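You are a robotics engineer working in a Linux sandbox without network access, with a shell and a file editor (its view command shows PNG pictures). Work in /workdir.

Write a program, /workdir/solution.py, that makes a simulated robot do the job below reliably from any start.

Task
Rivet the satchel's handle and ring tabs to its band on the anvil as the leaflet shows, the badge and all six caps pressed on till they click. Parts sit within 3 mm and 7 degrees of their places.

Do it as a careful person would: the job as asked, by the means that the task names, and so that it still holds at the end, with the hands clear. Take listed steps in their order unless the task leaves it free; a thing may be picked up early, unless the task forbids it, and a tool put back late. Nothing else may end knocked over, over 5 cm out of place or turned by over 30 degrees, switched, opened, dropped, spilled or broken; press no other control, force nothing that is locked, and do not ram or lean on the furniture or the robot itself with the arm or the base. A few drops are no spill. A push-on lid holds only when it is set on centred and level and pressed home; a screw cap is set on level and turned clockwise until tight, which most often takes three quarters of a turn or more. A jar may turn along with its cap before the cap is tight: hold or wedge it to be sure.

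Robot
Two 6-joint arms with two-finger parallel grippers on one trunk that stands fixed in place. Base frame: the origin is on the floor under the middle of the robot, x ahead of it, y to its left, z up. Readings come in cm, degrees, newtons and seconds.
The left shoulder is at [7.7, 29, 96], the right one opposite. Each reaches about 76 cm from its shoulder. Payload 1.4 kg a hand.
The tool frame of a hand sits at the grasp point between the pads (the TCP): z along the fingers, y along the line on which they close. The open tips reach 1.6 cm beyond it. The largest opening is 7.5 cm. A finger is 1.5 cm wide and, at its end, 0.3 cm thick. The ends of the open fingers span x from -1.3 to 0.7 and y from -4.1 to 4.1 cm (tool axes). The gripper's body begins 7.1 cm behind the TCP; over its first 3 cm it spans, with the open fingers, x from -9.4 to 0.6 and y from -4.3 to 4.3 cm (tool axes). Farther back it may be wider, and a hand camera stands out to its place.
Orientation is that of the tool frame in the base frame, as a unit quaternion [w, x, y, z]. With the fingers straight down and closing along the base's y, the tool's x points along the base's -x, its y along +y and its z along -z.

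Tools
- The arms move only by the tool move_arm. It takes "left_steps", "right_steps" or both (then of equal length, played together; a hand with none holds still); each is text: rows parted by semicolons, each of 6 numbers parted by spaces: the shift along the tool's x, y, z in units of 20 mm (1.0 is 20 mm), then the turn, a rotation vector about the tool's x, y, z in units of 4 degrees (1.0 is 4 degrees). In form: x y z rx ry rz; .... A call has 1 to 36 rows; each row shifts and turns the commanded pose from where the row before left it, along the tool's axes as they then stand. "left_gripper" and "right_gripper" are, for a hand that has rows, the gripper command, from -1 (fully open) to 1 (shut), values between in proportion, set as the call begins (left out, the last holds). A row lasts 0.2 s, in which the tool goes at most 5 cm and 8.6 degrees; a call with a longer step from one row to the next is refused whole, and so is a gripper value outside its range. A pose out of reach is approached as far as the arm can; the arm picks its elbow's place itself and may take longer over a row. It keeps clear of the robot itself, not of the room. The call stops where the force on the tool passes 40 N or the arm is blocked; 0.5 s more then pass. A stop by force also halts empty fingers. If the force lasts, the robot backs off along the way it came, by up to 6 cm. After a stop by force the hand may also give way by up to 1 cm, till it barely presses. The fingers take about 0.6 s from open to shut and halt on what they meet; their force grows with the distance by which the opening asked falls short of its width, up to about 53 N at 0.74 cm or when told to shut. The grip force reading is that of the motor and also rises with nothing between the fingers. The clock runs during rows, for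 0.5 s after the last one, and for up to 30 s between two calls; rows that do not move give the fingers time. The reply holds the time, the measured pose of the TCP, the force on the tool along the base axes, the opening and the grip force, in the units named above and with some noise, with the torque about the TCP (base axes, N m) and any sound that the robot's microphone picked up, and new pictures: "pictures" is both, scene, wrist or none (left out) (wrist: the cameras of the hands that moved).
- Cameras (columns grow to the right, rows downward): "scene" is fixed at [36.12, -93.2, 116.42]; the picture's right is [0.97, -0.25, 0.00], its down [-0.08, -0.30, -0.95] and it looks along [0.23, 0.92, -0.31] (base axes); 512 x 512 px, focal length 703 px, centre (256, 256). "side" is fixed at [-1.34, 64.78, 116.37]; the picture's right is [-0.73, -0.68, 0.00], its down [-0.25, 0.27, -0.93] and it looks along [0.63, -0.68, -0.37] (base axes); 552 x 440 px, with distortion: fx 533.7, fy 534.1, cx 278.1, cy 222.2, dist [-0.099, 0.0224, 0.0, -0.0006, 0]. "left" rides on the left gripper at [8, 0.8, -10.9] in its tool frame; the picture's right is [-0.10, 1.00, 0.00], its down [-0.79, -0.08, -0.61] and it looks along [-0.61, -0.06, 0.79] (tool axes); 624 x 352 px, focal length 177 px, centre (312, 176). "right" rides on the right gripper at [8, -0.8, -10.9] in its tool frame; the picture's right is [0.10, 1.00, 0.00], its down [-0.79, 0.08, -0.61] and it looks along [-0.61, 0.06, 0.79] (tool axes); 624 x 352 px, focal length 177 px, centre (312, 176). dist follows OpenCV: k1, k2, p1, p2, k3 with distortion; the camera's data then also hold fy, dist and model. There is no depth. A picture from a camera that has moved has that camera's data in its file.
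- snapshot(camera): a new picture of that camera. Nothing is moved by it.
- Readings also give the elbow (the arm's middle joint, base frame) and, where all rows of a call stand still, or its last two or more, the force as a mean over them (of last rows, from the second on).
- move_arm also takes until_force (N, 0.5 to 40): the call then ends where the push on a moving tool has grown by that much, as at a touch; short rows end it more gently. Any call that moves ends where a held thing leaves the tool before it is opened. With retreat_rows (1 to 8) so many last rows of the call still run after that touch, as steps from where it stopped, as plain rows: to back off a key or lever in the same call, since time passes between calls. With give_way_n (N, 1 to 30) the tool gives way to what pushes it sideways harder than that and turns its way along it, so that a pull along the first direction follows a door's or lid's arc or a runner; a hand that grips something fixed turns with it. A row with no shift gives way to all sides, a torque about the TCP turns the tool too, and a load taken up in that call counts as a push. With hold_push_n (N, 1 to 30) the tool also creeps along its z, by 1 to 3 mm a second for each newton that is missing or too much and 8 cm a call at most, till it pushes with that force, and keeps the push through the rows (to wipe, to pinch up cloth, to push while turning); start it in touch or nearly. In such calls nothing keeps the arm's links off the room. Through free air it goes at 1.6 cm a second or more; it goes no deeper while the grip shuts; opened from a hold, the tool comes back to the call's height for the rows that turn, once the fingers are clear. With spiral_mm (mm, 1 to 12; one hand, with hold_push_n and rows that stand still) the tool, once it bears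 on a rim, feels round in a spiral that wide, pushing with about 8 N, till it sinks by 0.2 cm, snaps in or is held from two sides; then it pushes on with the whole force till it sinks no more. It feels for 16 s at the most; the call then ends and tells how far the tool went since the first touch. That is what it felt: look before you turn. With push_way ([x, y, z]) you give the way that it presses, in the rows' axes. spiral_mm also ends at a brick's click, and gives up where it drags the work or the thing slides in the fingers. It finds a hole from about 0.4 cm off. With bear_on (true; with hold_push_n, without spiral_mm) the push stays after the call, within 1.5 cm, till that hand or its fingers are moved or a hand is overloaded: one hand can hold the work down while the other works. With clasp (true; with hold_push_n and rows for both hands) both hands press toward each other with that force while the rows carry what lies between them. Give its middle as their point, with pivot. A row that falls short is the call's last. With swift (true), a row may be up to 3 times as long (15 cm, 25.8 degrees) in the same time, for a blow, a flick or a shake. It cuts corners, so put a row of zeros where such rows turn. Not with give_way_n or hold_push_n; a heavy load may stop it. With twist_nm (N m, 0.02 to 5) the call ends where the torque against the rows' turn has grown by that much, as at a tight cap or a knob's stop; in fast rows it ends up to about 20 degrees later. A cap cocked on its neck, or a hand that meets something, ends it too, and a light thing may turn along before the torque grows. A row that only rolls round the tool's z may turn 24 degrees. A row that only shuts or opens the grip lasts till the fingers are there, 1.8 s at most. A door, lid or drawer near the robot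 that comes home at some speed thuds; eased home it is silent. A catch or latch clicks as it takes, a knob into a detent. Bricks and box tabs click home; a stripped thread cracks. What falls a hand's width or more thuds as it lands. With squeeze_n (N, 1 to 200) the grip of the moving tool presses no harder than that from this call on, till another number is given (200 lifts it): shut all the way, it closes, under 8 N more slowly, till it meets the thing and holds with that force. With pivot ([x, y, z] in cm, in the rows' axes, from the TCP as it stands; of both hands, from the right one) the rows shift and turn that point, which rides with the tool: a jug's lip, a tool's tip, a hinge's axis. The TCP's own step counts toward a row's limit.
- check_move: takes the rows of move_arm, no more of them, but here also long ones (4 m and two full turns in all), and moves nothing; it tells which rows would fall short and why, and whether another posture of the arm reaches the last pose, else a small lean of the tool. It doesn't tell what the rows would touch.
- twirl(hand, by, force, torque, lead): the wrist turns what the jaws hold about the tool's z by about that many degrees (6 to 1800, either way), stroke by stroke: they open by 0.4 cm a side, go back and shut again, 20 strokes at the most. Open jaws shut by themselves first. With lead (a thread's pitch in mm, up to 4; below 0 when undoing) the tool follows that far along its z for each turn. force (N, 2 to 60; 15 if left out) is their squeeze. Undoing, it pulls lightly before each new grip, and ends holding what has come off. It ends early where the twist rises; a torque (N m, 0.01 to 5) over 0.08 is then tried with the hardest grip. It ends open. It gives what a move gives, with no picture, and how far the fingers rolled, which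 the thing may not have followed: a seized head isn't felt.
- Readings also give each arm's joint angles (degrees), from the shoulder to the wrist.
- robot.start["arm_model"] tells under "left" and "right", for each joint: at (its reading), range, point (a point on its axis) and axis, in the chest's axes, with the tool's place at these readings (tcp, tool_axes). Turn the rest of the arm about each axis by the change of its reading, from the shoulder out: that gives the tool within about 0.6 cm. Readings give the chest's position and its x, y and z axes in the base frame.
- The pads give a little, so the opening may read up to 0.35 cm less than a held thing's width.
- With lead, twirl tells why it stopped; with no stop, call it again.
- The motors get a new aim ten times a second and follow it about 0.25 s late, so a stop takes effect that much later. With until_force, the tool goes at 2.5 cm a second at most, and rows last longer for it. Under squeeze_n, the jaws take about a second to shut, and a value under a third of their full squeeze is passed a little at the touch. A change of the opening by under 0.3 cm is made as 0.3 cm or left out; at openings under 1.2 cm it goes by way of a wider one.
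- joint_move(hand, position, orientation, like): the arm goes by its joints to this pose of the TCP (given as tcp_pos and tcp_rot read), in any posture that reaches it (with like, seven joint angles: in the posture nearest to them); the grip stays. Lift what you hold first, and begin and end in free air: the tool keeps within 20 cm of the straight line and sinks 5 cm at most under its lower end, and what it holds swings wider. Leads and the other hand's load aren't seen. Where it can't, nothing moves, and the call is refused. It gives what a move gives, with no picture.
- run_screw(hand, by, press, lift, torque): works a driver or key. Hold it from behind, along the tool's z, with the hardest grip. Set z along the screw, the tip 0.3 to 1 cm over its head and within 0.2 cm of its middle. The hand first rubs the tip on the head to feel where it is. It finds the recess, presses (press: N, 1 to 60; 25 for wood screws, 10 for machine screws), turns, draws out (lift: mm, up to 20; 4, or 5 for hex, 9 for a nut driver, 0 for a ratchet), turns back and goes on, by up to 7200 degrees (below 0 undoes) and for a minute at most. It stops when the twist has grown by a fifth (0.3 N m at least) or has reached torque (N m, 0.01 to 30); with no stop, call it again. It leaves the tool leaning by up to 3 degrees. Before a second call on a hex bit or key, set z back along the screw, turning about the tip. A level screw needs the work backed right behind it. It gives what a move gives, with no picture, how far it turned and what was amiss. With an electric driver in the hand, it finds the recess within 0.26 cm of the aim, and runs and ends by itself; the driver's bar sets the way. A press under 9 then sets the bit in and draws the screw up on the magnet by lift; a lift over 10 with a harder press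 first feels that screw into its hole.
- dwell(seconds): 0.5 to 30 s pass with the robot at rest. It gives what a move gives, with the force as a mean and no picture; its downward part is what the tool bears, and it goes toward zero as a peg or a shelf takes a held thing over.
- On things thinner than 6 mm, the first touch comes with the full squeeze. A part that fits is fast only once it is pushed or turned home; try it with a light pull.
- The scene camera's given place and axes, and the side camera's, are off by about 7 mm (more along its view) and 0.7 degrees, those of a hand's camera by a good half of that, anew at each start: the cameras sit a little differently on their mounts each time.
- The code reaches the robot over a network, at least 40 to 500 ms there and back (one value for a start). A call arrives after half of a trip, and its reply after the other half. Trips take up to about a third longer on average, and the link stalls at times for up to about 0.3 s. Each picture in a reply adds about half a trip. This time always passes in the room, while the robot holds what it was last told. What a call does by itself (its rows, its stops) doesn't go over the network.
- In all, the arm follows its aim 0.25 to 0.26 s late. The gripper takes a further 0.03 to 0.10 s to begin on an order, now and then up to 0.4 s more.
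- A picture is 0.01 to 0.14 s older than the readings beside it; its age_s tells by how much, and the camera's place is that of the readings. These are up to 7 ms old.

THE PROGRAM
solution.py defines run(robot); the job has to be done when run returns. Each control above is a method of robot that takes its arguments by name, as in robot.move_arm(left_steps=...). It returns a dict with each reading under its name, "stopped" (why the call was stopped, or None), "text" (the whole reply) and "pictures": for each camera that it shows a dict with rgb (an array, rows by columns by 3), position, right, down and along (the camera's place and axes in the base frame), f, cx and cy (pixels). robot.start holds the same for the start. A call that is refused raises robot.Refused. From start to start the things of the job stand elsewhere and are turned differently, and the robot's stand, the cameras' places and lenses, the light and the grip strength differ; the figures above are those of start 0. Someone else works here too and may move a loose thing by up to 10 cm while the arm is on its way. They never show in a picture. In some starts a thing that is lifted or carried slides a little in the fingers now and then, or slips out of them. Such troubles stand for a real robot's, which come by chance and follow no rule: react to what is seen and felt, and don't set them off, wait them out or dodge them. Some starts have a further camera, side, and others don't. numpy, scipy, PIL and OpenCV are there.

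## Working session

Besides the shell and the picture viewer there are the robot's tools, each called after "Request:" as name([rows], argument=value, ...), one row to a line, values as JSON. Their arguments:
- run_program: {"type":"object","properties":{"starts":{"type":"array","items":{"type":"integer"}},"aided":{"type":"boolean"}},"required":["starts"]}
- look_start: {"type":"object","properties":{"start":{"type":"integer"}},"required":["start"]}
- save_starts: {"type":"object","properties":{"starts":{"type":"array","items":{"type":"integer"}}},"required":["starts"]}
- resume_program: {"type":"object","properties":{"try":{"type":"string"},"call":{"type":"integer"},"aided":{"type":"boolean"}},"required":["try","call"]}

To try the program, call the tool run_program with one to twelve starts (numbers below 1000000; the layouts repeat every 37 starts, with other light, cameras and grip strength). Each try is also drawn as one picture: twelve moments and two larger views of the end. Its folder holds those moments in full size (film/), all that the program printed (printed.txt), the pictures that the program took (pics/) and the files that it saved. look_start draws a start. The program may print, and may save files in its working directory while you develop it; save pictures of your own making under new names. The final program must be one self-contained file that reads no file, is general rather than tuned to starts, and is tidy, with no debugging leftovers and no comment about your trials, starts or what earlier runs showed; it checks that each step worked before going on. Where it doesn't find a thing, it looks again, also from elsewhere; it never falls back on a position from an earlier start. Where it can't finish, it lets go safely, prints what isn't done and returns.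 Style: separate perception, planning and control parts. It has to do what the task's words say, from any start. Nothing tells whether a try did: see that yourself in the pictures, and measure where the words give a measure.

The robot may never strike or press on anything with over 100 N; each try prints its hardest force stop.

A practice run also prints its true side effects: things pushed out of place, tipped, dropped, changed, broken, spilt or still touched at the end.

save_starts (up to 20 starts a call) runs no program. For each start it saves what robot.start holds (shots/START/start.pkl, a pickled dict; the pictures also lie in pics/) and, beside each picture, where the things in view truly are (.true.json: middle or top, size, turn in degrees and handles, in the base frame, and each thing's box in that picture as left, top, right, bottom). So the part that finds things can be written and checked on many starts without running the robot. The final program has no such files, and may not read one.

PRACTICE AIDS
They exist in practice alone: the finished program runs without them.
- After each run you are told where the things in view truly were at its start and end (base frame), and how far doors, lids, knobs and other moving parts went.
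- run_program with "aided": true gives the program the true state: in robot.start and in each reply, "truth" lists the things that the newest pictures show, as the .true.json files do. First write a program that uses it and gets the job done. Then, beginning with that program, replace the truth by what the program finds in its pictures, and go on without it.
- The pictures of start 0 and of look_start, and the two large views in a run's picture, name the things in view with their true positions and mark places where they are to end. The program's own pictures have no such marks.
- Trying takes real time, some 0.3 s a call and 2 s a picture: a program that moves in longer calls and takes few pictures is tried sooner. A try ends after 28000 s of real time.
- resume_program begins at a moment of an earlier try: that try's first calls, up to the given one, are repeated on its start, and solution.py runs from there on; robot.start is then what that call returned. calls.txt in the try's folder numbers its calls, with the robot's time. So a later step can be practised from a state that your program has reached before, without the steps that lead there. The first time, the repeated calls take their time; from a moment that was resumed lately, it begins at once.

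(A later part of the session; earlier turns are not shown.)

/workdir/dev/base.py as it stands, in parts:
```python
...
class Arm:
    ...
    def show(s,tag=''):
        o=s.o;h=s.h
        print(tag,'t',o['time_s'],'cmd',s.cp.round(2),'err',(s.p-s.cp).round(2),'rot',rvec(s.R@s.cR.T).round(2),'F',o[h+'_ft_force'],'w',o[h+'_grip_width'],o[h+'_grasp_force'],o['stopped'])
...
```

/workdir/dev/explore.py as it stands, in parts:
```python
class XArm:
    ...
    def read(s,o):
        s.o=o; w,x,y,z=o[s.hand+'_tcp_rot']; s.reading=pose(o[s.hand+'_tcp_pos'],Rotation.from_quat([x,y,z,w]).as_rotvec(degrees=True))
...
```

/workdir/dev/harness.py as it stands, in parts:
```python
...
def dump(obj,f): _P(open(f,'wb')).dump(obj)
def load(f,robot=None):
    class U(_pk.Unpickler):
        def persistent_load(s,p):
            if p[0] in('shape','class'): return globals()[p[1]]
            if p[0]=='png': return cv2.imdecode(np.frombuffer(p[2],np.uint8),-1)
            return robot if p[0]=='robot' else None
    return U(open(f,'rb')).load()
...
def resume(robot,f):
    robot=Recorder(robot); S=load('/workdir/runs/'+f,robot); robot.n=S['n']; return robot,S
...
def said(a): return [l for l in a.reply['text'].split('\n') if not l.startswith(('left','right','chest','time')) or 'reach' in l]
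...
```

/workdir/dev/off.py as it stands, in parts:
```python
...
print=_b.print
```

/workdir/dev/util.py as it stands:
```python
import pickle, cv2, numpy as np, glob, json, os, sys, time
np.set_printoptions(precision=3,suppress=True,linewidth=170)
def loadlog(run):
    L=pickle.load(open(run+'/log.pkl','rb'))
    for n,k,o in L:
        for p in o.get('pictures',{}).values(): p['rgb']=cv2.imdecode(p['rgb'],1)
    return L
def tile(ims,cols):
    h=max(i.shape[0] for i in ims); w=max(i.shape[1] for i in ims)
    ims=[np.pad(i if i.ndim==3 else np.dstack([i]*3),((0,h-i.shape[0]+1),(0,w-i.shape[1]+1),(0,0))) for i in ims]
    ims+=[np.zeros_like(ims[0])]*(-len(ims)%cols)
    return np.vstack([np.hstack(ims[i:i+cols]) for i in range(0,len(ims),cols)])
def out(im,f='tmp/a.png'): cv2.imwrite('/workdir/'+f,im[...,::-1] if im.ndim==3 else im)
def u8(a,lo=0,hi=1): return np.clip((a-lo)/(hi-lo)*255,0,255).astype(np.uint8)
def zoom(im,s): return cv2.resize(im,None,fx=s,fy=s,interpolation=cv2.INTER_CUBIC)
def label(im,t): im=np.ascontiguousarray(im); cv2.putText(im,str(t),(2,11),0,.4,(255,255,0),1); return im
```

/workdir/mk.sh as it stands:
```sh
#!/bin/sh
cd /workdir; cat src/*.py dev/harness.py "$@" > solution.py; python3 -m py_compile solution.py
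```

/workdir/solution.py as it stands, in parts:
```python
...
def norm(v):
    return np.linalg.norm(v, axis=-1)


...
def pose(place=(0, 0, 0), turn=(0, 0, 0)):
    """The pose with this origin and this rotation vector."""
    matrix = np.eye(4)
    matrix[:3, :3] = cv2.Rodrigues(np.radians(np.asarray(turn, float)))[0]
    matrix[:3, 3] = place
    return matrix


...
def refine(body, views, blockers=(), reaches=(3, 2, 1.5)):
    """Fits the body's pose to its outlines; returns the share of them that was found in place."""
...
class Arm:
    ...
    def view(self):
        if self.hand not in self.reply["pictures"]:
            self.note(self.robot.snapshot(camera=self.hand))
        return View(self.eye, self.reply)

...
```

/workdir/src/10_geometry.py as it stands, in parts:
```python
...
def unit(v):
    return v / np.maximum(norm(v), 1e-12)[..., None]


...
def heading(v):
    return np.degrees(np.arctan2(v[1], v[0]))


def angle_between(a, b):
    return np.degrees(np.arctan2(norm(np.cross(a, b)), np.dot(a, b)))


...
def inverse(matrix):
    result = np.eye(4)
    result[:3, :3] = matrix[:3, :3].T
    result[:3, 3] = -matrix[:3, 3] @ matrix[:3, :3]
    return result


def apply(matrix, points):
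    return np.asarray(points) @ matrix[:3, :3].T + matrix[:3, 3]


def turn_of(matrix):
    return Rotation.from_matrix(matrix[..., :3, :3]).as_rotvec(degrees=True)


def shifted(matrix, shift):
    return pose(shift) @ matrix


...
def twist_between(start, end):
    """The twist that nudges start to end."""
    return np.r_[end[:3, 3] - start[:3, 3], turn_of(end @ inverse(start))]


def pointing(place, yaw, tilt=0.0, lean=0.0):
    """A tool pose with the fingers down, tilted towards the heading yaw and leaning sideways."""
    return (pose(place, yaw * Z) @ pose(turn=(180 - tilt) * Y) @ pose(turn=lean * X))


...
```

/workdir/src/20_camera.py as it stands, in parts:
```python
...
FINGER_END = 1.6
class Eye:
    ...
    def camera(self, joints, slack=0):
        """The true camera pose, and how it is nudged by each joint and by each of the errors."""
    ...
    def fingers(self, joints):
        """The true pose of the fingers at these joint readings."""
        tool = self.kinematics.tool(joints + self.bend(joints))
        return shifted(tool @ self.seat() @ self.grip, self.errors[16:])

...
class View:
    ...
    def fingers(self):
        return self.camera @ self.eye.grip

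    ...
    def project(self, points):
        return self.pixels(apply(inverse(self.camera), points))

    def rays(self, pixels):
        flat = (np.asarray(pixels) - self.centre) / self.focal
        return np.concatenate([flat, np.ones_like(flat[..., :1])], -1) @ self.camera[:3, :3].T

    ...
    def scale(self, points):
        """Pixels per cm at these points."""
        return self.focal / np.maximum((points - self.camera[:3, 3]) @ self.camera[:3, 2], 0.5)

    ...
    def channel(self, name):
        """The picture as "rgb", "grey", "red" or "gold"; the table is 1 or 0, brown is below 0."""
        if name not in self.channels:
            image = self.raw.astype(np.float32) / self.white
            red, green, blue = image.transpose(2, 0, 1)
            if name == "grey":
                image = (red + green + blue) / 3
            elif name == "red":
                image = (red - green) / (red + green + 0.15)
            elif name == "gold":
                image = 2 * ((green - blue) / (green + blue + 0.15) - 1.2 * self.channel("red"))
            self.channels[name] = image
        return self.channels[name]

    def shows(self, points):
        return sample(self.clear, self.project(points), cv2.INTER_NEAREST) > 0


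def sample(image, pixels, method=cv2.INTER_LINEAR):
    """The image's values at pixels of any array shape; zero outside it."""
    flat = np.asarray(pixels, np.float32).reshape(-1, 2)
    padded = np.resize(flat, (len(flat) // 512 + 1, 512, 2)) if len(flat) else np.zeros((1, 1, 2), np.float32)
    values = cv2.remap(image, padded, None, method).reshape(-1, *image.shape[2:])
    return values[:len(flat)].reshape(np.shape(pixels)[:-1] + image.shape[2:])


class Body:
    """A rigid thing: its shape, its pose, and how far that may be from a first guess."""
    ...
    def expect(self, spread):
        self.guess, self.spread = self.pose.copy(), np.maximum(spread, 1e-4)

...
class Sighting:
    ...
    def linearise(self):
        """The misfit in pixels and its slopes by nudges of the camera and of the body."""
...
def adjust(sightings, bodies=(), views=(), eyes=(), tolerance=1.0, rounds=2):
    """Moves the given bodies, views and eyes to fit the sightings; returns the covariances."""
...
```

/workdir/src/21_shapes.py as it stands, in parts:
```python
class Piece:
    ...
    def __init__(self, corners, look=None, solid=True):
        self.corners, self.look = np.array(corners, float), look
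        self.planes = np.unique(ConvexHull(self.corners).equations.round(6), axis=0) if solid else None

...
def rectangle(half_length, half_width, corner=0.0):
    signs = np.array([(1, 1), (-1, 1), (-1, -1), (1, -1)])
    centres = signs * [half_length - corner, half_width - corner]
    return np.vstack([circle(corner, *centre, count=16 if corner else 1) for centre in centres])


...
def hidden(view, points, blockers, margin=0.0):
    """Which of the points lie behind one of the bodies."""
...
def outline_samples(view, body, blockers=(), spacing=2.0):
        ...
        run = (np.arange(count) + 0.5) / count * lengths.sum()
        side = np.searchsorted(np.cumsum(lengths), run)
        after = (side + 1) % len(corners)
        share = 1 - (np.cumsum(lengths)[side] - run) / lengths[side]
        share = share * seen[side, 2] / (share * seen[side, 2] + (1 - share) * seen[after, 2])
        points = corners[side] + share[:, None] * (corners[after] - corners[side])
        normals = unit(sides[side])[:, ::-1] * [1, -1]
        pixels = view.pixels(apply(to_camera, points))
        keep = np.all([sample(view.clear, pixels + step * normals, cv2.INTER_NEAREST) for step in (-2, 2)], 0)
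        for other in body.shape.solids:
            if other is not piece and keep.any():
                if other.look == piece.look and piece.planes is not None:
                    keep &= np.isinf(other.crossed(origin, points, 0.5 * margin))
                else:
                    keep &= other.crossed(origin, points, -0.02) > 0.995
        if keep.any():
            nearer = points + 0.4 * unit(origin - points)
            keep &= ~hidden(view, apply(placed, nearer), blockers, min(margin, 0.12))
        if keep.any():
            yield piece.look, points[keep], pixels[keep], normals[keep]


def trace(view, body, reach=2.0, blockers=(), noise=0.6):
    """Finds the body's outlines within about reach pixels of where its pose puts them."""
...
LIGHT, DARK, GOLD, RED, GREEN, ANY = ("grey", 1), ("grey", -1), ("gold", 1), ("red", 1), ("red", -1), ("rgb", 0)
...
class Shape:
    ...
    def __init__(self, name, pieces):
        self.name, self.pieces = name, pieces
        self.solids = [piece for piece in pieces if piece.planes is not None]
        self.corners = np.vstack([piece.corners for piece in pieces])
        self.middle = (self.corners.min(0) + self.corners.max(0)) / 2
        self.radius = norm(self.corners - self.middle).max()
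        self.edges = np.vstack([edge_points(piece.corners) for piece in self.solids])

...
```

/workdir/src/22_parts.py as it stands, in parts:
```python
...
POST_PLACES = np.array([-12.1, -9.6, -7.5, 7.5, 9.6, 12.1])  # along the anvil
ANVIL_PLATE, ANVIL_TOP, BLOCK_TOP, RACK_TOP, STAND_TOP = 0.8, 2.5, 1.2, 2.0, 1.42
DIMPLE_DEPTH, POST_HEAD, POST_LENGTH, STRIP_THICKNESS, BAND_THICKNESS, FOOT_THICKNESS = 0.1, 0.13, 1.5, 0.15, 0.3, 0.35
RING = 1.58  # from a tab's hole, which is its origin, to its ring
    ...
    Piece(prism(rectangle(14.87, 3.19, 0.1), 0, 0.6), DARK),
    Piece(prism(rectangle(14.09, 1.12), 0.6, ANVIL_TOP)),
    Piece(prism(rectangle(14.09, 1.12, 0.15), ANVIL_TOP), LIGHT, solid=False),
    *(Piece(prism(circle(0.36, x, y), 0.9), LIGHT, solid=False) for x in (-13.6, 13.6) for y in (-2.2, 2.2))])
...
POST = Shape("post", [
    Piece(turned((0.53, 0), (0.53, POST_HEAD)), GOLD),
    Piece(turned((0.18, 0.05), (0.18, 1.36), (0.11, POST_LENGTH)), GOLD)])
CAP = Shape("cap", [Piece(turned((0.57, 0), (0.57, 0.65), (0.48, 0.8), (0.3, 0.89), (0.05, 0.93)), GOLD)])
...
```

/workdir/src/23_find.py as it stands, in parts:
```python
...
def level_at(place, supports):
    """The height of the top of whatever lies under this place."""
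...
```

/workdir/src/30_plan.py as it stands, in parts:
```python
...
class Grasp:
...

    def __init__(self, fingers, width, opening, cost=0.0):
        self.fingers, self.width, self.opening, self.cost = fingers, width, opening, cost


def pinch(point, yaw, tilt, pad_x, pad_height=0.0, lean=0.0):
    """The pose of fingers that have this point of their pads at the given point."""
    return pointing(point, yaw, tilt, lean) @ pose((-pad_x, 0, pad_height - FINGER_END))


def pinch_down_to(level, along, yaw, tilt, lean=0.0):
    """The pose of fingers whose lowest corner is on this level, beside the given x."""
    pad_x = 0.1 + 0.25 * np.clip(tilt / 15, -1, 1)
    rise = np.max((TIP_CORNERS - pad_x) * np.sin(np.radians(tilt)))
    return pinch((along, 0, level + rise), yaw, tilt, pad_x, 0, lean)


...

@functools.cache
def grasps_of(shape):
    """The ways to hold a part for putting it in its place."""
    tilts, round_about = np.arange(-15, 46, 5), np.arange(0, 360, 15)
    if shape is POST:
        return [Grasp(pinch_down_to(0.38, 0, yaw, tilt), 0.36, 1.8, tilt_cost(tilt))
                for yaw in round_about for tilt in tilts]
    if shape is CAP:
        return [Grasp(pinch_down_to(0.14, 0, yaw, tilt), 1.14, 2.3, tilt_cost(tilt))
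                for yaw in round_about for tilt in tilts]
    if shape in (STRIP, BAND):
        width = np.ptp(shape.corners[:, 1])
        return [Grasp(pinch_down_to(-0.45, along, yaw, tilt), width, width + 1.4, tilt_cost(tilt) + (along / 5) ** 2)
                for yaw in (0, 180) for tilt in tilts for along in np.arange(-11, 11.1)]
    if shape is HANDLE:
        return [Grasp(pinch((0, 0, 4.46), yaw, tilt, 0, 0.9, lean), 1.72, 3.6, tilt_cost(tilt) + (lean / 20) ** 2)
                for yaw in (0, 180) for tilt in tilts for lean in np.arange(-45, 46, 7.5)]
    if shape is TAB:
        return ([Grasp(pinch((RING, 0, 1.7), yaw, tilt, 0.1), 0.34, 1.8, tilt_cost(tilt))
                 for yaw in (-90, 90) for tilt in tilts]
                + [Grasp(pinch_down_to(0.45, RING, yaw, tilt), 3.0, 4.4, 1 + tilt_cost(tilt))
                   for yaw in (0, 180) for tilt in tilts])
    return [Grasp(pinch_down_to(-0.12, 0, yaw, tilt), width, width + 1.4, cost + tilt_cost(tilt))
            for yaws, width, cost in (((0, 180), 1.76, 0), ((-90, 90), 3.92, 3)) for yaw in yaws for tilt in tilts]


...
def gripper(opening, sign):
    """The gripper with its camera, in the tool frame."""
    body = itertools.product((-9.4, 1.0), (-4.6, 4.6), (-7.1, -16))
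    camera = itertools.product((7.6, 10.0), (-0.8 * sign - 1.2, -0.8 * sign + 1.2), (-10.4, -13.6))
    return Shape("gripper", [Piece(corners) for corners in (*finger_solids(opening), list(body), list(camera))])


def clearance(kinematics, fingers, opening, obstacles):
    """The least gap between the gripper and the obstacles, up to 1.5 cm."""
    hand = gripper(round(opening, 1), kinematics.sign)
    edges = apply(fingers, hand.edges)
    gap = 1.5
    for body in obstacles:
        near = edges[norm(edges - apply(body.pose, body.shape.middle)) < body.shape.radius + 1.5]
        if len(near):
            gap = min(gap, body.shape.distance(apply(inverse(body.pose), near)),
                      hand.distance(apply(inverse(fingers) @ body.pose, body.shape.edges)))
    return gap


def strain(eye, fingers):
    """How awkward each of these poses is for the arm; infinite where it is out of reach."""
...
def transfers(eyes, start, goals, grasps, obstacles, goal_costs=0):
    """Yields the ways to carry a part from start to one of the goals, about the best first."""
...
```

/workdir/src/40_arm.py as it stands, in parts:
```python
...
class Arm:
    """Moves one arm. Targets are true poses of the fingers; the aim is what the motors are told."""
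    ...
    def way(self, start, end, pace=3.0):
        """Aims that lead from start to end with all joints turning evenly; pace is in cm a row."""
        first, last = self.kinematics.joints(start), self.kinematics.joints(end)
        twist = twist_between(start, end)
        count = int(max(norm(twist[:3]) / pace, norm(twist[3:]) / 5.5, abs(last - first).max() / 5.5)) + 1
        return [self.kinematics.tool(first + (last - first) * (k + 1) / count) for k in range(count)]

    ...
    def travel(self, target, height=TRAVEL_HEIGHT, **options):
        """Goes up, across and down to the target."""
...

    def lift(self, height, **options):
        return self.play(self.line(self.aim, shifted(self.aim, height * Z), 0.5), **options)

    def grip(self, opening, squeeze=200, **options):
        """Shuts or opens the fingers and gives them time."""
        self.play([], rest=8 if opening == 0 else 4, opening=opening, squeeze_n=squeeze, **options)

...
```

```bash
cd /workdir && sed -i '1i print=dprint' dev/xlib.py && grep -v '  h [12]' runs/018_start4/printed.txt | grep -v 'in hand' | head -42; cat > tmp/t.py <<'E'
import sys; sys.path.insert(0,'/workdir/dev')
from off import *
VV=load('/workdir/runs/018_start4/views.pkl'); ims=[]
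for i,(tag,v) in enumerate(VV):
    if tag in('shut','down0.7','open','after'):
        p=apply(v.fingers,(0.3,0,1.6+(3 if tag=='after' else 0))); c=v.project(p).astype(int)
        ims.append(label(zoom(v.raw[c[1]-24:c[1]+16,c[0]-24:c[0]+24],5),'%d %s'%(i,tag)))
    if i>15: print(i,tag,v.slack)
out(tile(ims,4))
E
python3 tmp/t.py
```

```text
[array([31.93, -9.3 , 73.9 ]), array([ 28.43, -23.09,  73.95]), array([ 53.63, -29.32,  73.95]), array([ 43.58, -26.79,  75.17]), array([ 58.3 , -28.73,  73.95]), array([ 50.5, -26.6,  74. ])]
PLAN post left cost 1.8 tilt 0 az 45 ->75 [0.07 0.07 1.98]
 hover q 1.00 [-0.01  0.09 -0.    0.    0.   -0.  ]
 at grasp q 0.94 [-0.01  0.11 -0.   -0.   -0.   -0.  ] err [-0.01 -0.05  0.04  0.05 -0.07 -0.01] 1
 shut w 0.96 q 0.62 vs plan [ 0.08 -0.04 -0.09  0.06 -0.29 -0.05] []
  h 0.7 [-0.08  0.05 -0.1   1.47  1.07  0.07] F [ 0.64 -0.52  0.35]
  h 0.4 [-0.01  0.02  0.15  1.35  0.85  0.07] F [0.   0.35 0.38]
  touch [ 0.1  -0.01 -0.    1.26  0.78  0.07] [-0.79  0.52  2.05]
  dither [ 0.08 -0.01  0.01  1.26  0.78  0.07] [-0.56  0.41 -0.24]
 RESULT q 0.87 [-0.01  0.   -0.   -3.3  -0.02 -0.  ] ([47.4, 6.1, 77.3], 76.0, 13) [47.37  6.06 76.4 ]
PLAN post left cost 2.7 tilt 30 az -60 ->15 [-0.25  0.43  2.12]
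 hover q 1.00 [ 0.   -0.11 -0.    0.   -0.   -0.  ]
 at grasp q 0.98 [ 0.05 -0.13  0.    0.   -0.   -0.  ] err [ 0.04  0.06 -0.04 -0.14  0.2   0.22] 1
 shut w 0.96 q 0.88 vs plan [-0.07  0.02 -0.01 -0.17  0.31 -0.08] []
  h 0.7 [ 0.2   0.06  0.07 -0.47 -0.18  0.4 ] F [ 0.77 -0.64 -0.11]
  h 0.4 [-0.02  0.13 -0.04 -0.48 -0.15  0.39] F [ 0.27 -0.29  0.28]
  touch [ 0.02  0.05 -0.06 -0.56 -0.16  0.25] [-0.76  0.32  0.75]
  dither [ 0.05 -0.03 -0.06 -0.56 -0.16  0.25] [-0.34  0.66  0.33]
 RESULT q 0.79 [ 0.06  0.05  0.   -5.66  0.73 -0.01] ([47.5, 3.6, 77.3], 60.0, 24) [47.38  3.56 76.4 ]
PLAN post right cost 2.1 tilt 20 az -30 ->30 [-0.19  0.11  2.12]
 hover q 1.00 [ 0.03 -0.02 -0.    0.   -0.    0.  ]
 at grasp q 0.94 [ 0.04 -0.02 -0.   -0.    0.    0.  ] err [ 0.04 -0.02  0.06 -0.03  0.22  0.2 ] 0
 shut w 0.33 q 0.38 vs plan [-0.02  0.02 -0.03 -0.05  0.17 -0.3 ] []
  h 0.7 [ 0.04 -0.09  0.17 -0.21  0.29  0.24] F [-0.11  0.08  0.07]
  h 0.4 [-0.05 -0.06 -0.04 -0.24  0.4   0.24] F [-1.28 -0.71  0.29]
  touch [ 0.13  0.09  0.21 -0.31  0.15  0.32] [-2.06 -1.58  1.03]
  dither [ 0.17  0.19  0.2  -0.24 -0.08  0.34] [0.04 0.22 1.92]
 RESULT q 0.76 [ 0.29  0.02  0.   -4.02 -6.22  0.02] ([47.6, 1.4, 77.3], -135.0, 15) [47.39  1.46 76.4 ]
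PLAN post right cost 2.8 tilt 5 az -15 ->-45 [ 0.04 -0.01  2.03]
 hover q 0.65 [ 0.   -0.01  0.   -0.    0.    0.  ]
 at grasp q 0.63 [-0. -0.  0. -0.  0.  0.] err [-0.05  0.03 -0.05 -0.03  0.    0.08] 2
 shut w 0.33 q 0.00 vs plan [-0.06 -0.02 -0.05  0.33  0.05  0.19] []
  h 0.7 [-0.06 -0.05 -0.08 -0.3   0.54 -0.28] F [-1.4  -0.6   0.56]
  h 0.4 [-0.09  0.01 -0.11 -0.38  0.33 -0.28] F [0.5  0.28 0.22]
  touch [-0.04  0.03  0.17 -0.27  0.28 -0.27] [-2.   -0.63  1.54]
  dither [-0.1  -0.01 -0.03 -0.38  0.33 -0.28] [-0.09 -0.23  1.62]
 RESULT q 0.91 [ 0.05 -0.1  -0.   -3.52 -1.23 -0.  ] ([47.6, -13.5, 77.2], 57.0, 0) [ 47.44 -13.54  76.4 ]
PLAN post right cost 2.2 tilt 25 az -15 ->60 [-0.35  0.09  2.13]
 hover q 1.00 [-0.36 -0.2  -0.   -0.    0.    0.  ]
 at grasp q 0.98 [-0.39 -0.18 -0.   -0.    0.    0.  ] err [ 0.06  0.11  0.04  0.09  0.1  -0.19] 0
 shut w 0.33 q 0.00 vs plan [-0.11  0.1  -0.21 -0.12  0.1   0.14] []
  h 0.7 [-0.08  0.06  0.1   0.3   0.08  0.19] F [0.01 0.02 0.46]
16 hover [ 0.18 -0.08 -0.18 -0.09 -0.07  0.08]
17 low [ 0.17 -0.08 -0.19 -0.1  -0.06  0.09]
18 shut [ 0.12 -0.07 -0.19 -0.09 -0.04  0.08]
19 lifted [ 0.12 -0.06 -0.16 -0.08 -0.04  0.07]
20 over [ 0.18  0.06  0.05 -0.03  0.11 -0.14]
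21 down0.7 [ 0.08  0.03  0.03  0.05  0.07 -0.21]
22 open [-0.07  0.05  0.03 -0.01  0.13 -0.17]
23 after [ 0.02  0.06  0.05 -0.02  0.15 -0.18]
24 hover [-0.03 -0.06 -0.14  0.01 -0.09  0.07]
25 low [ 0.05 -0.06 -0.11 -0.04 -0.14  0.06]
26 shut [ 0.02 -0.05 -0.09 -0.03 -0.13  0.05]
27 lifted [-0.05 -0.05 -0.09 -0.04 -0.13  0.08]
28 over [-0.09 -0.05 -0.11 -0.05 -0.01 -0.01]
29 down0.7 [-0.08 -0.02 -0.09 -0.1   0.01  0.03]
30 open [-0.   -0.04 -0.1  -0.09 -0.    0.01]
31 after [ 0.01 -0.02 -0.09 -0.09 -0.01  0.02]
32 hover [ 0.  0.  0.  0. -0.  0.]
33 low [ 0.  0.  0.  0. -0.  0.]
34 shut [ 0.  0.  0.  0. -0.  0.]
35 lifted [0. 0. 0. 0. 0. 0.]
36 over [ 0.04 -0.03  0.    0.03  0.03 -0.1 ]
37 down0.7 [ 0.05 -0.06 -0.01  0.04  0.02 -0.13]
38 open [ 0.01 -0.07 -0.01  0.05  0.03 -0.15]
39 after [-0.02 -0.03  0.01  0.03  0.06 -0.13]
```

View /workdir/tmp/a.png

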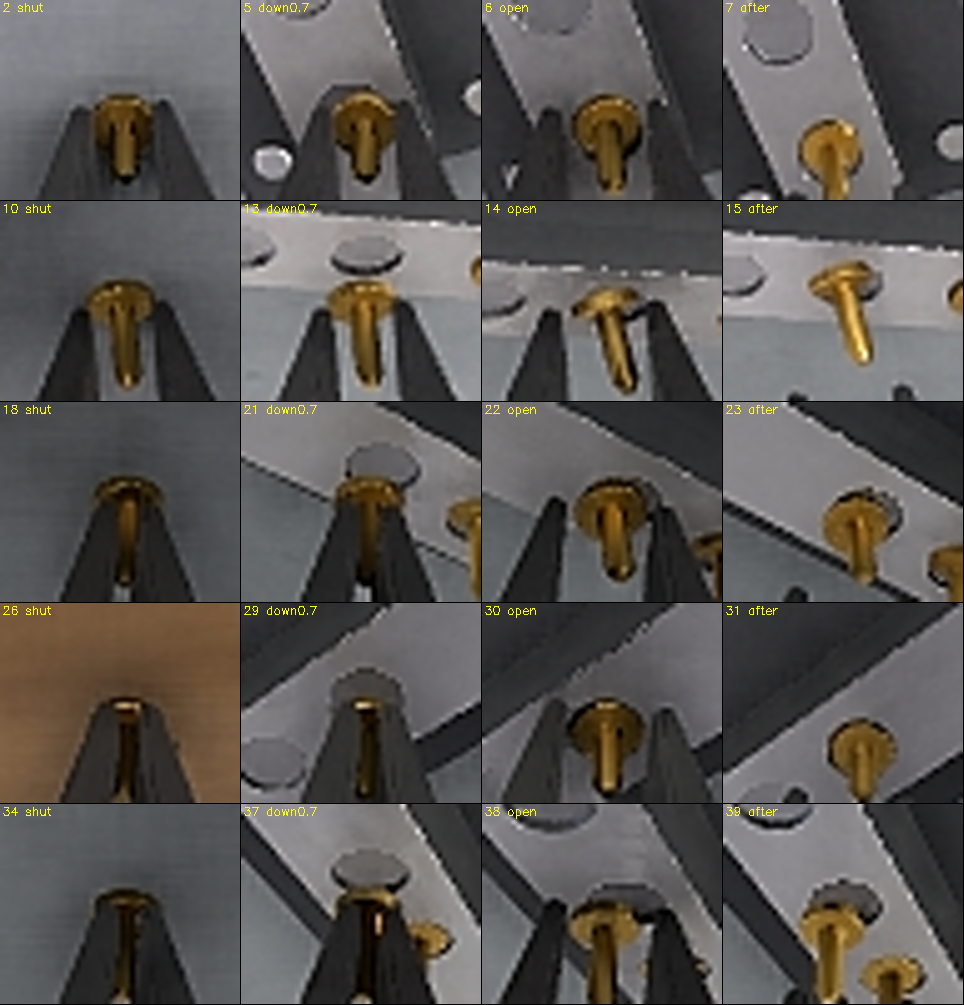

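```bash
cd /workdir
python3 - <<'E'
s=open('src/30_plan.py').read()
a=s.index('@functools.cache\ndef gripper'); b=s.index('def clearance(')
g=s[a:b]; s=s[:a]+s[b:]
s=s.replace('pinch_down_to(0.38, 0, yaw, tilt), 0.36, 1.8','pinch_down_to(0.62, 0, yaw, tilt), 0.36, 1.8')
s=s.replace('pad_x = 0.1 + 0.25 * np.clip(tilt / 15, -1, 1)','pad_x = np.interp(tilt, (-15, 5), (0.0, 0.35))')
s=s.replace('''    def __init__(self, fingers, width, opening, cost=0.0):
        self.fingers, self.width, self.opening, self.cost = fingers, width, opening, cost
''','''    def __init__(self, fingers, width, opening, cost=0.0):
        self.fingers, self.width, self.opening, self.cost = fingers, width, opening, cost
''')
open('src/30_plan.py','w').write(s)
s=open('src/22_parts.py').read()
s+='\n\n'+g.rstrip()+'\n'
s=s.replace('''ANVIL_PLATE, ANVIL_TOP, BLOCK_TOP, RACK_TOP, STAND_TOP = 0.8, 2.5,''','''ANVIL_PLATE, ANVIL_TOP, BLOCK_TOP, RACK_TOP, STAND_TOP = 0.8, 2.6,''').replace('= 0.1, 0.13, 1.5,','= 0.2, 0.15, 1.55,')
s=s.replace('rectangle(14.09, 1.12), 0.6, ANVIL_TOP','rectangle(14.09, 1.12), 0.6, 2.5').replace('0.15), ANVIL_TOP), LIGHT','0.15), 2.5), LIGHT')
open('src/22_parts.py','w').write(s)
s=open('src/21_shapes.py').read()
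s=s.replace('''        keep = np.all([sample(view.clear, pixels + step * normals, cv2.INTER_NEAREST) for step in (-2, 2)], 0)
''','''        keep = np.all([sample(view.clear, pixels + step * normals, cv2.INTER_NEAREST) for step in (-2, 2)], 0)
        if piece.look == GOLD and norm(placed[:3, 3] - view.fingers[:3, 3]) < 6:
            hand = Body(gripper(round(view.opening + 0.05, 1), view.eye.kinematics.sign), view.fingers)
            beside = (pixels + step * normals for step in (-0.5, 1.8))
            depths = apply(to_camera, points)[:, 2:] + 0.3
            keep = ~np.any([hidden(view, view.camera[:3, 3] + view.rays(spots) * depths, [hand], 0.03)
                            for spots in beside], 0)
''')
open('src/21_shapes.py','w').write(s)
s=open('src/20_camera.py').read()
s=s.replace('''            elif name == "red":''','''            elif name == "blue":
                image = blue.copy()
            elif name == "red":''').replace('"rgb", "grey", "red" or','"rgb", "grey", "blue", "red" or')
open('src/20_camera.py','w').write(s)
E
cat > tmp/t.py <<'E'
import sys; sys.path.insert(0,'/workdir/dev')
import off
from off import *
VV=load('/workdir/runs/018_start4/views.pkl'); S=load('/workdir/runs/018_start4/state.pkl'); an=S['B'][0]
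R0=load('/workdir/runs/011_start4/state.pkl')['R']; P=[b for b in R0 if b.shape is POST]
tru=[(32.1,-9.2,74),(28.6,-22.9,74),(53.7,-29.2,74),(43.7,-26.7,75.2),(58.3,-28.6,74)]
for look in (('gold',1),('blue',-1),('rgb',0)):
  off.GOLD=look
  for p in POST.pieces: p.look=look
  print(look)
  for k in range(5):
    o=[]
    for tag,v in VV[8*k:8*k+2]:
        b=Body(POST,pose(tru[k]),(1,1,0,0,0,0)); q=refine(b,[v],(),(5,3,2,1.5)); s=trace(v,b,1.5); m=s.linearise()[0]; hd=s.points[:,2]<.2
        near=hd&(s.directions[:,1]<-.5)
        o.append('%s q%.2f head %.2f near %.2f shaft %.2f rms %.2f'%((b.place-tru[k])[:2].round(2),q,-m[hd].mean(),-m[near].mean(),-m[~hd].mean(),m.std()))
    print(k,' | '.join(o))
E
python3 tmp/t.py
```

```text
('gold', 1)
0 [0. 0.] q0.00 head nan near nan shaft nan rms nan | [0. 0.] q0.00 head nan near nan shaft nan rms nan
1 [0. 0.] q0.00 head nan near nan shaft nan rms nan | [0. 0.] q0.00 head nan near nan shaft nan rms nan
2 [-0.08 -0.12] q1.00 head -0.37 near -0.30 shaft -0.21 rms 0.30 | [-0.08 -0.11] q0.92 head -0.35 near -0.24 shaft 0.03 rms 0.49
3 [-0.09 -0.08] q0.70 head -0.09 near -0.02 shaft 0.67 rms 0.94 | [-0.15 -0.08] q0.71 head -0.02 near -0.31 shaft 0.60 rms 0.89
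4 [-0.41 -0.32] q0.96 head -0.25 near -0.11 shaft -0.18 rms 0.28 | [-0.48 -0.27] q0.93 head -0.40 near -0.12 shaft 0.18 rms 0.52
('blue', -1)
0 [0. 0.] q0.00 head nan near nan shaft nan rms nan | [0. 0.] q0.00 head nan near nan shaft nan rms nan
1 [0. 0.] q0.00 head nan near nan shaft nan rms nan | [0. 0.] q0.00 head nan near nan shaft nan rms nan
2 [-0.08 -0.11] q1.00 head 0.20 near 0.14 shaft 0.08 rms 0.34 | [-0.1  -0.13] q0.85 head -0.21 near -0.06 shaft 0.35 rms 0.67
3 [-0.22 -0.09] q0.65 head 0.14 near -0.06 shaft -0.17 rms 0.96 | [-0.14 -0.02] q0.57 head -0.01 near 0.39 shaft 0.66 rms 1.20
4 [-0.42 -0.31] q0.88 head 0.49 near 0.10 shaft 0.08 rms 0.50 | [-0.49 -0.27] q0.81 head -0.20 near -0.00 shaft 0.37 rms 0.69
('rgb', 0)
0 [0. 0.] q0.00 head nan near nan shaft nan rms nan | [0. 0.] q0.00 head nan near nan shaft nan rms nan
1 [0. 0.] q0.00 head nan near nan shaft nan rms nan | [0. 0.] q0.00 head nan near nan shaft nan rms nan
2 [-0.03 -0.15] q0.92 head -0.16 near -0.10 shaft -0.15 rms 0.48 | [ 0.02 -0.18] q0.96 head -0.15 near -0.22 shaft -0.19 rms 0.41
3 [-0.13 -0.14] q0.90 head -0.34 near -0.08 shaft -0.47 rms 0.46 | [-0.09 -0.14] q0.67 head -0.27 near 0.06 shaft 0.07 rms 0.81
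4 [-0.27 -0.29] q0.52 head -0.23 near 0.02 shaft -0.49 rms 0.81 | [-0.24 -0.05] q0.32 head -1.02 near -0.17 shaft -1.38 rms 1.52/workdir/tmp/t.py:16: RuntimeWarning: Mean of empty slice.
  o.append('%s q%.2f head %.2f near %.2f shaft %.2f rms %.2f'%((b.place-tru[k])[:2].round(2),q,-m[hd].mean(),-m[near].mean(),-m[~hd].mean(),m.std()))
numpy/_core/_methods.py:144: RuntimeWarning: invalid value encountered in scalar divide
  ret = ret.dtype.type(ret / rcount)
numpy/_core/_methods.py:222: RuntimeWarning: Degrees of freedom <= 0 for slice
  ret = _var(a, axis=axis, dtype=dtype, out=out, ddof=ddof,
numpy/_core/_methods.py:180: RuntimeWarning: invalid value encountered in divide
  arrmean = um.true_divide(arrmean, div, out=arrmean,
numpy/_core/_methods.py:214: RuntimeWarning: invalid value encountered in scalar divide
  ret = ret.dtype.type(ret / rcount)
```

```bash
cd /workdir && cat > src/25_scene.py <<'E'


class Scene:
    """What is known to be where: fixtures, loose parts, and the parts already in their places."""

    def __init__(self):
        self.anvil = None
        self.fixtures, self.loose, self.placed = [], [], []

    def bodies(self, *excepted):
        return [body for body in self.fixtures + self.loose + self.placed if body not in excepted]

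    def standing(self, *excepted):
        return [body for body in self.bodies(*excepted) if body.holder is None]

    def on_anvil(self, along=0.0, height=0.0, yaw=0.0):
        return self.anvil.pose @ pose((along, 0, ANVIL_TOP + height), yaw * Z)


def match_of(sighting):
    """The share of an outline that was found where the body's pose puts it."""
    return np.sum(abs(sighting.linearise()[0]) < 1) / max(sighting.tried, 8)


class Watch:
    """The views of one approach, fitted together with everything that they show."""

    def __init__(self, scene, **spreads):
        self.scene, self.views, self.sightings = scene, [], []
        self.free = scene.standing(scene.anvil)
        for body in self.free:
            body.expect((0.12, 0.12, 0.01, 0, 0, 0 if body.shape in (POST, CAP) else 0.4))

    def add(self, view):
        blockers = self.scene.bodies()
        shown = [self.scene.anvil] + [
            body for body in self.free if body.holder is None and (
                body.shape.radius > 5 or view.shows(body.place) and view.scale(body.place) > 5.5)]
        self.views.append(view)
        for reach in (3, 2, 1.5):
            fresh = [trace(view, body, reach, blockers) for body in shown]
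            fresh = [sighting for sighting in fresh if len(sighting.points) > max(0.4 * sighting.tried, 2)]
            shown = [sighting.body for sighting in fresh]
            seen = [body for body in self.free if any(s.body is body for s in self.sightings + fresh)]
            adjust(self.sightings + fresh, seen, self.views, tolerance=reach / 2.5)
        self.sightings += fresh
        return view

    def forget(self, body):
        """Leaves a body out from now on, because it is about to be moved."""
        self.free = [other for other in self.free if other is not body]
        self.sightings = [sighting for sighting in self.sightings if sighting.body is not body]
E
python3 - <<'E'
s=open('/workdir/src/25_scene.py').read().replace('scene, **spreads','scene'); open('/workdir/src/25_scene.py','w').write(s)
s=open('/workdir/src/40_arm.py').read()
s=s.replace('''    def lift(self''','''    def settle(self, target, points, across, height=0.08, tries=8):
        """Shifts about until points of the tool frame are near their places at the target."""
        for attempt in range(tries + 1):
            errors = apply(self.fingers, points) - apply(target, points)
            slack = 1 + 0.1 * attempt
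            if norm(errors[:, :2]).max() < across * slack and abs(errors[:, 2]).max() < height * slack:
                return True
            if attempt < tries:
                self.reach(target, 0.5)
        return False

    def lift(self''')
open('/workdir/src/40_arm.py','w').write(s)
E
cat > src/50_job.py <<'E'


# =============================================================================================
# The job
# =============================================================================================

ROUND = (POST, CAP)


class Hands:
    """Takes parts up and sets them down, with the pictures guiding the arms."""

    def __init__(self, robot, scene):
        self.scene = scene
        self.arms = {hand: Arm(robot, hand) for hand in ("right", "left")}
        self.arm = self.watch = None

    def use(self, eye):
        """Makes this eye's arm the working one, and takes the other out of its way."""
        if self.arm is not None and self.arm.eye is not eye:
            side = -self.arm.kinematics.sign
            self.arm.travel(pointing((24, 42 * side, 98), 20 * side))
        self.arm = self.arms[eye.hand]
        return self.arm

    def see(self):
        view = self.watch.add(self.arm.view())
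        self.arm.drift = view.slack.copy()
        VV.append(view)
        return view

    def visit(self, target, unsure=(), **options):
        """Goes to the target and has a first look from there."""
        self.arm.travel(target, look=True, **options)
        self.watch = Watch(self.scene)
        for body in unsure:
            self.watch.forget(body)
        return self.see()

    def pick(self, body, transfer):
        arm, grasp = self.use(transfer.eye), transfer.grasp
        turn = 0 if body.shape in ROUND else 4

        def above(height):
            return shifted(body.pose @ grasp.fingers, height * Z)

        p0 = body.pose.copy()
        views = [self.visit(above(3), [body], opening=grasp.opening)]
        body.expect((1, 1, 0.02, 0, 0, turn))
        q = refine(body, views, self.scene.bodies(), (6, 4, 3, 2, 1.5))
        arm.reach(above(2), 1)
        arm.reach(above(1.2), 0.6, look=True)
        views.append(self.see())
        q2 = refine(body, views, self.scene.bodies(), (2, 1.5))
        arm.reach(above(0.5), 0.5)
        arm.reach(above(0), 0.4)
        arm.settle(above(0), [FINGER_END * Z], 0.12)
        f0 = arm.fingers; j0 = arm.joints
        print(' at grasp q %.2f %.2f' % (q, q2), twist_between(p0, body.pose), 'err', twist_between(above(0), f0))
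        arm.grip(0, 30, look=True)
        view = self.see()
        held = inverse(view.fingers) @ body.pose
        body.pose = shifted(held, -apply(held, grasp.point)[1] * Y)
        body.holder = arm.eye
        print(' shut w', arm.opening, 'moved', arm.joints - j0, 'vs plan', twist_between(inverse(grasp.fingers), body.pose), said(arm))
        self.check_hold(body, view)
        arm.lift(2.5, look=True)
        self.check_hold(body, self.see())

    def check_hold(self, body, view):
        p0 = body.pose.copy()
        body.expect((0.1, 0.03, 0.06, 1, 2, 0) if body.shape in ROUND else (0.2, 0.2, 0.2, 2, 2, 2))
        q = refine(body, [view], self.scene.bodies(), (3, 2, 1.5))
        print('  in hand q %.2f' % q, twist_between(p0, body.pose), 'w', self.arm.opening)

    def carrying(self, body, transfer, goal):
        """The pose of the fingers that brings the held body to the goal."""
        fingers = goal @ inverse(body.pose)
        if body.shape in ROUND:
            spin = turn_of(transfer.goal @ transfer.grasp.fingers @ inverse(fingers)) @ goal[:3, 2]
            fingers = goal @ pose(turn=spin * Z) @ inverse(body.pose)
        return fingers

    def hover(self, body, transfer, goal, height, points, tolerance):
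        """Brings the held body to this height over goal(), lined up to the tolerance."""
        arm = self.arm

        def above(extra):
            return self.carrying(body, transfer, shifted(goal(), (height + extra) * Z))

        for step, extra in enumerate((1.0, 0.6, 0.3)):
            arm.reach(above(extra), 1 / (step + 1), look=step == 2)
        self.check_hold(body, self.see())
        for k in range(4):
            n = arm.robot.n
            arm.settle(above(0), apply(body.pose, points), tolerance, 0.12)
            self.check_hold(body, self.see())
            errors = apply(arm.fingers @ body.pose, points) - apply(shifted(goal(), height * Z), points)
            print('  hover calls', arm.robot.n - n, 'errors', errors.ravel(), 'F', arm.force, 'drift', arm.drift)
            if norm(errors[:, :2]).max() < 1.5 * tolerance:
                break

    def let_go(self, body, transfer):
        arm = self.arm
        arm.grip(transfer.grasp.width + 0.9)
        body.pose, body.holder = arm.fingers @ body.pose, None
        arm.lift(3, look=True)
        return self.see()

    def view_poses(self, place):
        """Poses from which the working arm's camera gets a near look at a place, easiest first."""
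        eye = self.arm.eye
        poses = np.array([pinch(place + 4.5 * Z, yaw, tilt, 0.5) for yaw in range(0, 360, 15) for tilt in range(0, 41, 10)])
        costs = strain(eye, poses) + (1 + poses[:, 2, 2]) * 6
        return [poses[k] for k in np.argsort(costs) if np.isfinite(costs[k])]

    def second_look(self, place, first):
        sight = unit(place - first.camera[:3, 3])
        poses = self.view_poses(place)
        target = next((p for p in poses if angle_between(place - (p @ inverse(self.arm.eye.grip))[:3, 3], sight) > 35), poses[0])
        self.arm.travel(target, target[2, 3], opening=5, look=True)
        return self.see()
E
python3 - <<'E'
s=open('/workdir/src/30_plan.py').read()
s=s.replace('''self.opening, self.cost = fingers, width, opening, cost
''','''self.opening, self.cost = fingers, width, opening, cost
        self.point = apply(fingers, FINGER_END * Z)
''')
open('/workdir/src/30_plan.py','w').write(s)
E
cat > dev/xlib.py <<'E'
print=dprint
VV=[]
def TR(a,name,near):
    L=[t for t in a.reply.get('truth',[]) if name in t['name']]
    if not L: return None
    t=min(L,key=lambda t:norm(np.array(t['centre'])-near)); return t['centre'],t.get('yaw'),t.get('tilt')
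def from11(robot):
    robot,S=resume(robot,'011_start4/state.pkl'); sc=Scene(); B=S['B']; sc.anvil=B[0]; sc.fixtures=[B[0],B[1],B[8],B[9]]; sc.loose=B[2:8]+S['R']+[Body(POST,pose((50.5,-26.6,74)))]
    for b in S['R']: b.pose[2,3]=level_at(b.place,B[:2])
    H=Hands(robot,sc); H.arms=S['A']
    for a in H.arms.values(): a.clicks=0
    return robot,H
def save(robot,H,f='state.pkl'): w,H.watch=H.watch,None; dump(dict(H=H,n=robot.n),f); H.watch=w; print('saved',f,'call',robot.n)
def plan(H,b,goals,grasps=None):
    t=next(transfers([a.eye for a in H.arms.values()],b.pose,goals,grasps or grasps_of(b.shape),H.scene.standing(b)),None)
    if t is None: print('NO PLAN',b.shape.name,b.place); return
    G=b.pose@t.grasp.fingers; print('PLAN',b.shape.name,b.place,t.eye.hand,'cost %.1f tilt %.0f az %.0f ->%.0f'%(t.cost,angle_between(G[:3,2],-Z),heading(G[:3,1])-90,heading((t.goal@t.grasp.fingers)[:3,1])-90),t.grasp.point); return t
def post(H,b,u):
    sc=H.scene
    for k in range(4):
        t=plan(H,b,[sc.on_anvil(u,-DIMPLE_DEPTH,y) for y in range(0,360,15)])
        if t is None: return False
        H.pick(b,t); H.check_hold(b,H.visit(H.carrying(b,t,shifted(t.goal,2.5*Z)))); H.hover(b,t,lambda:t.goal,DIMPLE_DEPTH+.1,[0*Z],.04)
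        vs=[H.let_go(b,t)]; vs.append(H.second_look(b.place,vs[0])); b.pose=shifted(t.goal,.08*Z); b.expect((.3,.3,.08,8,8,0)); q=refine(b,vs,sc.bodies(),(4,3,2,1.5,1.5))
        e=twist_between(t.goal,b.pose); tip=apply(b.pose,1.5*Z)-t.goal[:3,3]; print(' RESULT q %.2f'%q,e,'tip',tip[:2],TR(H.arm,'post',b.place),t.goal[:2,3],'call',H.arm.robot.n)
        if norm(e[:2])<.14 and norm(e[3:5])<6: break
    sc.loose.remove(b); sc.placed.append(b); return True
E
cat > dev/x2.py <<'E'
def run(robot):
    robot,H=from11(robot); sc=H.scene
    try:
        for u in POST_PLACES[::-1]:
            for b in sorted([b for b in sc.loose if b.shape is POST],key=lambda b:norm(b.place-sc.on_anvil(u)[:3,3])):
                if post(H,b,u): break
    finally: dump(VV,'views.pkl'); save(robot,H)
E
./mk.sh dev/xlib.py dev/x2.py
```

```text
(no output)
```

Request:
resume_program(try="011_start4", call=23, aided=true)

```text
start 4: the program crashed; ended at 60 s after 0 calls; force stops 0; side effects: none; picture: runs/019_start4/film.png
truly, at the start (base frame, cm): stiffening strip middle [47.9, 24.6, 76.1], turned -12.0 degrees; leather band middle [46.5, 18.0, 76.2], turned -12.0 degrees; rivet post middle [32.1, -9.2, 74.8], turned 42.0 degrees; rivet post middle [53.7, -29.2, 74.8], turned 164.0 degrees; rivet post middle [58.3, -28.6, 74.8], turned 136.0 degrees; rivet post middle [43.7, -26.7, 76.0], turned 90.0 degrees; rivet post middle [28.6, -22.9, 74.8], turned -14.0 degrees; rivet post middle [50.6, -26.6, 74.8], turned 11.0 degrees; leather handle middle [60.0, -12.8, 76.7], turned 90.0 degrees; ring tab middle [30.5, -31.5, 75.5], turned 86.0 degrees; ring tab middle [36.1, 8.5, 75.5], turned -14.0 degrees; rivet cap middle [40.2, -21.5, 74.5], turned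 -1.0 degrees; rivet cap middle [54.4, -13.8, 74.5], turned -117.0 degrees; rivet cap middle [34.0, -14.3, 74.5], turned 100.0 degrees; rivet cap middle [52.9, -23.0, 74.5], turned -72.0 degrees; rivet cap middle [37.5, -17.2, 74.5], turned 142.0 degrees
truly, at the end (base frame, cm): stiffening strip middle [47.9, 24.6, 76.1], turned -12.0 degrees; leather band middle [46.5, 18.0, 76.2], turned -12.0 degrees; rivet post middle [32.1, -9.2, 74.8], turned 42.0 degrees; rivet post middle [53.7, -29.2, 74.8], turned 164.0 degrees; rivet post middle [58.3, -28.6, 74.8], turned 136.0 degrees; rivet post middle [28.6, -22.9, 74.8], turned -14.0 degrees; rivet post middle [50.6, -26.6, 74.8], turned 11.0 degrees; leather handle middle [60.0, -12.8, 76.7], turned 90.0 degrees; ring tab middle [30.5, -31.5, 75.5], turned 86.0 degrees; ring tab middle [36.1, 8.5, 75.5], turned -14.0 degrees; rivet cap middle [40.2, -21.5, 74.5], turned -1.0 degrees; rivet cap middle [54.4, -13.8, 74.5], turned -117.0 degrees; rivet cap middle [34.0, -14.3, 74.5], turned 100.0 degrees; rivet cap middle [52.9, -23.0, 74.5], turned -72.0 degrees; rivet cap middle [37.5, -17.2, 74.5], turned 142.0 degrees; rivet cap middle [37.0, -2.7, 74.5], turned 33.0 degrees
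Traceback (most recent call last):
  File "solution.py", line 1434, in run
    robot,H=from11(robot); sc=H.scene
            ~~~~~~^^^^^^^
  File "solution.py", line 1415, in from11
    H=Hands(robot,sc); H.arms=S['A']
  File "solution.py", line 1248, in __init__
    self.arms = {hand: Arm(robot, hand) for hand in ("right", "left")}
                       ~~~^^^^^^^^^^^^^
  File "solution.py", line 1118, in __init__
    self.eye = Eye(hand, robot.start)
               ~~~^^^^^^^^^^^^^^^^^^^
  File "solution.py", line 176, in __init__
    self.read_mount = inverse(read_tool(start, hand)) @ read_camera(start["pictures"][hand])
                                                                    ~~~~~~~~~~~~~~~~~^^^^^^
KeyError: 'right'
```

```bash
cd /workdir; cat runs/019_start4/dev.txt | grep -v 'in hand' | cut -c1-170; grep 'in hand' runs/019_start4/dev.txt | head -12
```

```text
cat: runs/019_start4/dev.txt: No such file or directory
grep: runs/019_start4/dev.txt: No such file or directory
```

```bash
cd /workdir && sed -i "s/H=Hands(robot,sc); H.arms=S\['A'\]/H=Hands.__new__(Hands); H.scene=sc; H.arm=H.watch=None; H.arms=S['A']/" dev/xlib.py && ./mk.sh dev/xlib.py dev/x2.py
```

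```text
(no output)
```

Request:
resume_program(try="011_start4", call=23, aided=true)

```text
start 4: the program crashed; ended at 95 s after 18 calls; force stops 0; side effects: sh post0 is still touched; picture: runs/020_start4/film.png
truly, at the start (base frame, cm): stiffening strip middle [47.9, 24.6, 76.1], turned -12.0 degrees; leather band middle [46.5, 18.0, 76.2], turned -12.0 degrees; rivet post middle [32.1, -9.2, 74.8], turned 42.0 degrees; rivet post middle [53.7, -29.2, 74.8], turned 164.0 degrees; rivet post middle [58.3, -28.6, 74.8], turned 136.0 degrees; rivet post middle [43.7, -26.7, 76.0], turned 90.0 degrees; rivet post middle [28.6, -22.9, 74.8], turned -14.0 degrees; rivet post middle [50.6, -26.6, 74.8], turned 11.0 degrees; leather handle middle [60.0, -12.8, 76.7], turned 90.0 degrees; ring tab middle [30.5, -31.5, 75.5], turned 86.0 degrees; ring tab middle [36.1, 8.5, 75.5], turned -14.0 degrees; rivet cap middle [40.2, -21.5, 74.5], turned -1.0 degrees; rivet cap middle [54.4, -13.8, 74.5], turned -117.0 degrees; rivet cap middle [34.0, -14.3, 74.5], turned 100.0 degrees; rivet cap middle [52.9, -23.0, 74.5], turned -72.0 degrees; rivet cap middle [37.5, -17.2, 74.5], turned 142.0 degrees
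truly, at the end (base frame, cm): stiffening strip middle [47.9, 24.6, 76.1], turned -12.0 degrees; leather band middle [46.5, 18.0, 76.2], turned -12.0 degrees; rivet post middle [47.4, 6.0, 77.6], turned 70.0 degrees; rivet post middle [53.7, -29.2, 74.8], turned 164.0 degrees; rivet post middle [58.3, -28.6, 74.8], turned 136.0 degrees; rivet post middle [28.6, -22.9, 74.8], turned -14.0 degrees; rivet post middle [50.6, -26.6, 74.8], turned 11.0 degrees; leather handle middle [60.0, -12.8, 76.7], turned 90.0 degrees; ring tab middle [30.5, -31.5, 75.5], turned 86.0 degrees; ring tab middle [36.1, 8.5, 75.5], turned -14.0 degrees; rivet cap middle [40.2, -21.5, 74.5], turned -1.0 degrees; rivet cap middle [54.4, -13.8, 74.5], turned -117.0 degrees; rivet cap middle [34.0, -14.3, 74.5], turned 100.0 degrees; rivet cap middle [52.9, -23.0, 74.5], turned -72.0 degrees; rivet cap middle [37.5, -17.2, 74.5], turned 142.0 degrees; rivet cap middle [37.0, -2.7, 74.5], turned 33.0 degrees
Traceback (most recent call last):
  File "solution.py", line 1438, in run
    if post(H,b,u): break
       ~~~~^^^^^^^
  File "solution.py", line 1428, in post
    H.pick(b,t); H.check_hold(b,H.visit(H.carrying(b,t,shifted(t.goal,2.5*Z)))); H.hover(b,t,lambda:t.goal,DIMPLE_DEPTH+.1,[0*Z],.04)
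                                                                                 ~~~~~~~^^^^^^^^^^^^^^^^^^^^^^^^^^^^^^^^^^^^^^^^^^^^^
  File "solution.py", line 1330, in hover
    self.check_hold(body, self.see())
                          ~~~~~~~~^^
  File "solution.py", line 1260, in see
    view = self.watch.add(self.arm.view())
                          ~~~~~~~~~~~~~^^
  File "solution.py", line 1232, in view
    self.note(self.robot.snapshot(camera=self.hand))
    ~~~~~~~~~^^^^^^^^^^^^^^^^^^^^^^^^^^^^^^^^^^^^^^^
  File "solution.py", line 1127, in note
    self.joints = self.kinematics.joints(read_tool(reply, self.hand))
                                         ~~~~~~~~~^^^^^^^^^^^^^^^^^^
  File "solution.py", line 211, in read_tool
    turn = Rotation.from_quat(np.roll(reply[hand + "_tcp_rot"], -1))
                                      ~~~~~^^^^^^^^^^^^^^^^^^^
KeyError: 'left_tcp_rot'
```

```bash
cd /workdir; cat runs/020_start4/dev.txt | grep -v 'in hand' | cut -c1-170; grep 'in hand' runs/020_start4/dev.txt | head -12
```

```text
PLAN post [31.93 -9.3  74.  ] left cost 0.2 tilt 0 az 45 ->75 [0.19 0.19 0.62]
 at grasp q 0.00 0.00 [0. 0. 0. 0. 0. 0.] err [ 0.1  -0.05  0.04  0.08 -0.1   0.01]
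 shut w 0.3 moved [ 0.07  0.32 -0.22  0.26 -0.   -0.08] vs plan [ 0.11 -0.   -0.17  0.3   0.04 -0.06] []
saved state.pkl call 41
  in hand q 0.00 [0. 0. 0. 0. 0. 0.] w 0.3
  in hand q 0.00 [0. 0. 0. 0. 0. 0.] w 0.3
  in hand q 0.00 [0. 0. 0. 0. 0. 0.] w 0.3
  in hand q 0.00 [0. 0. 0. 0. 0. 0.] w 0.3
```

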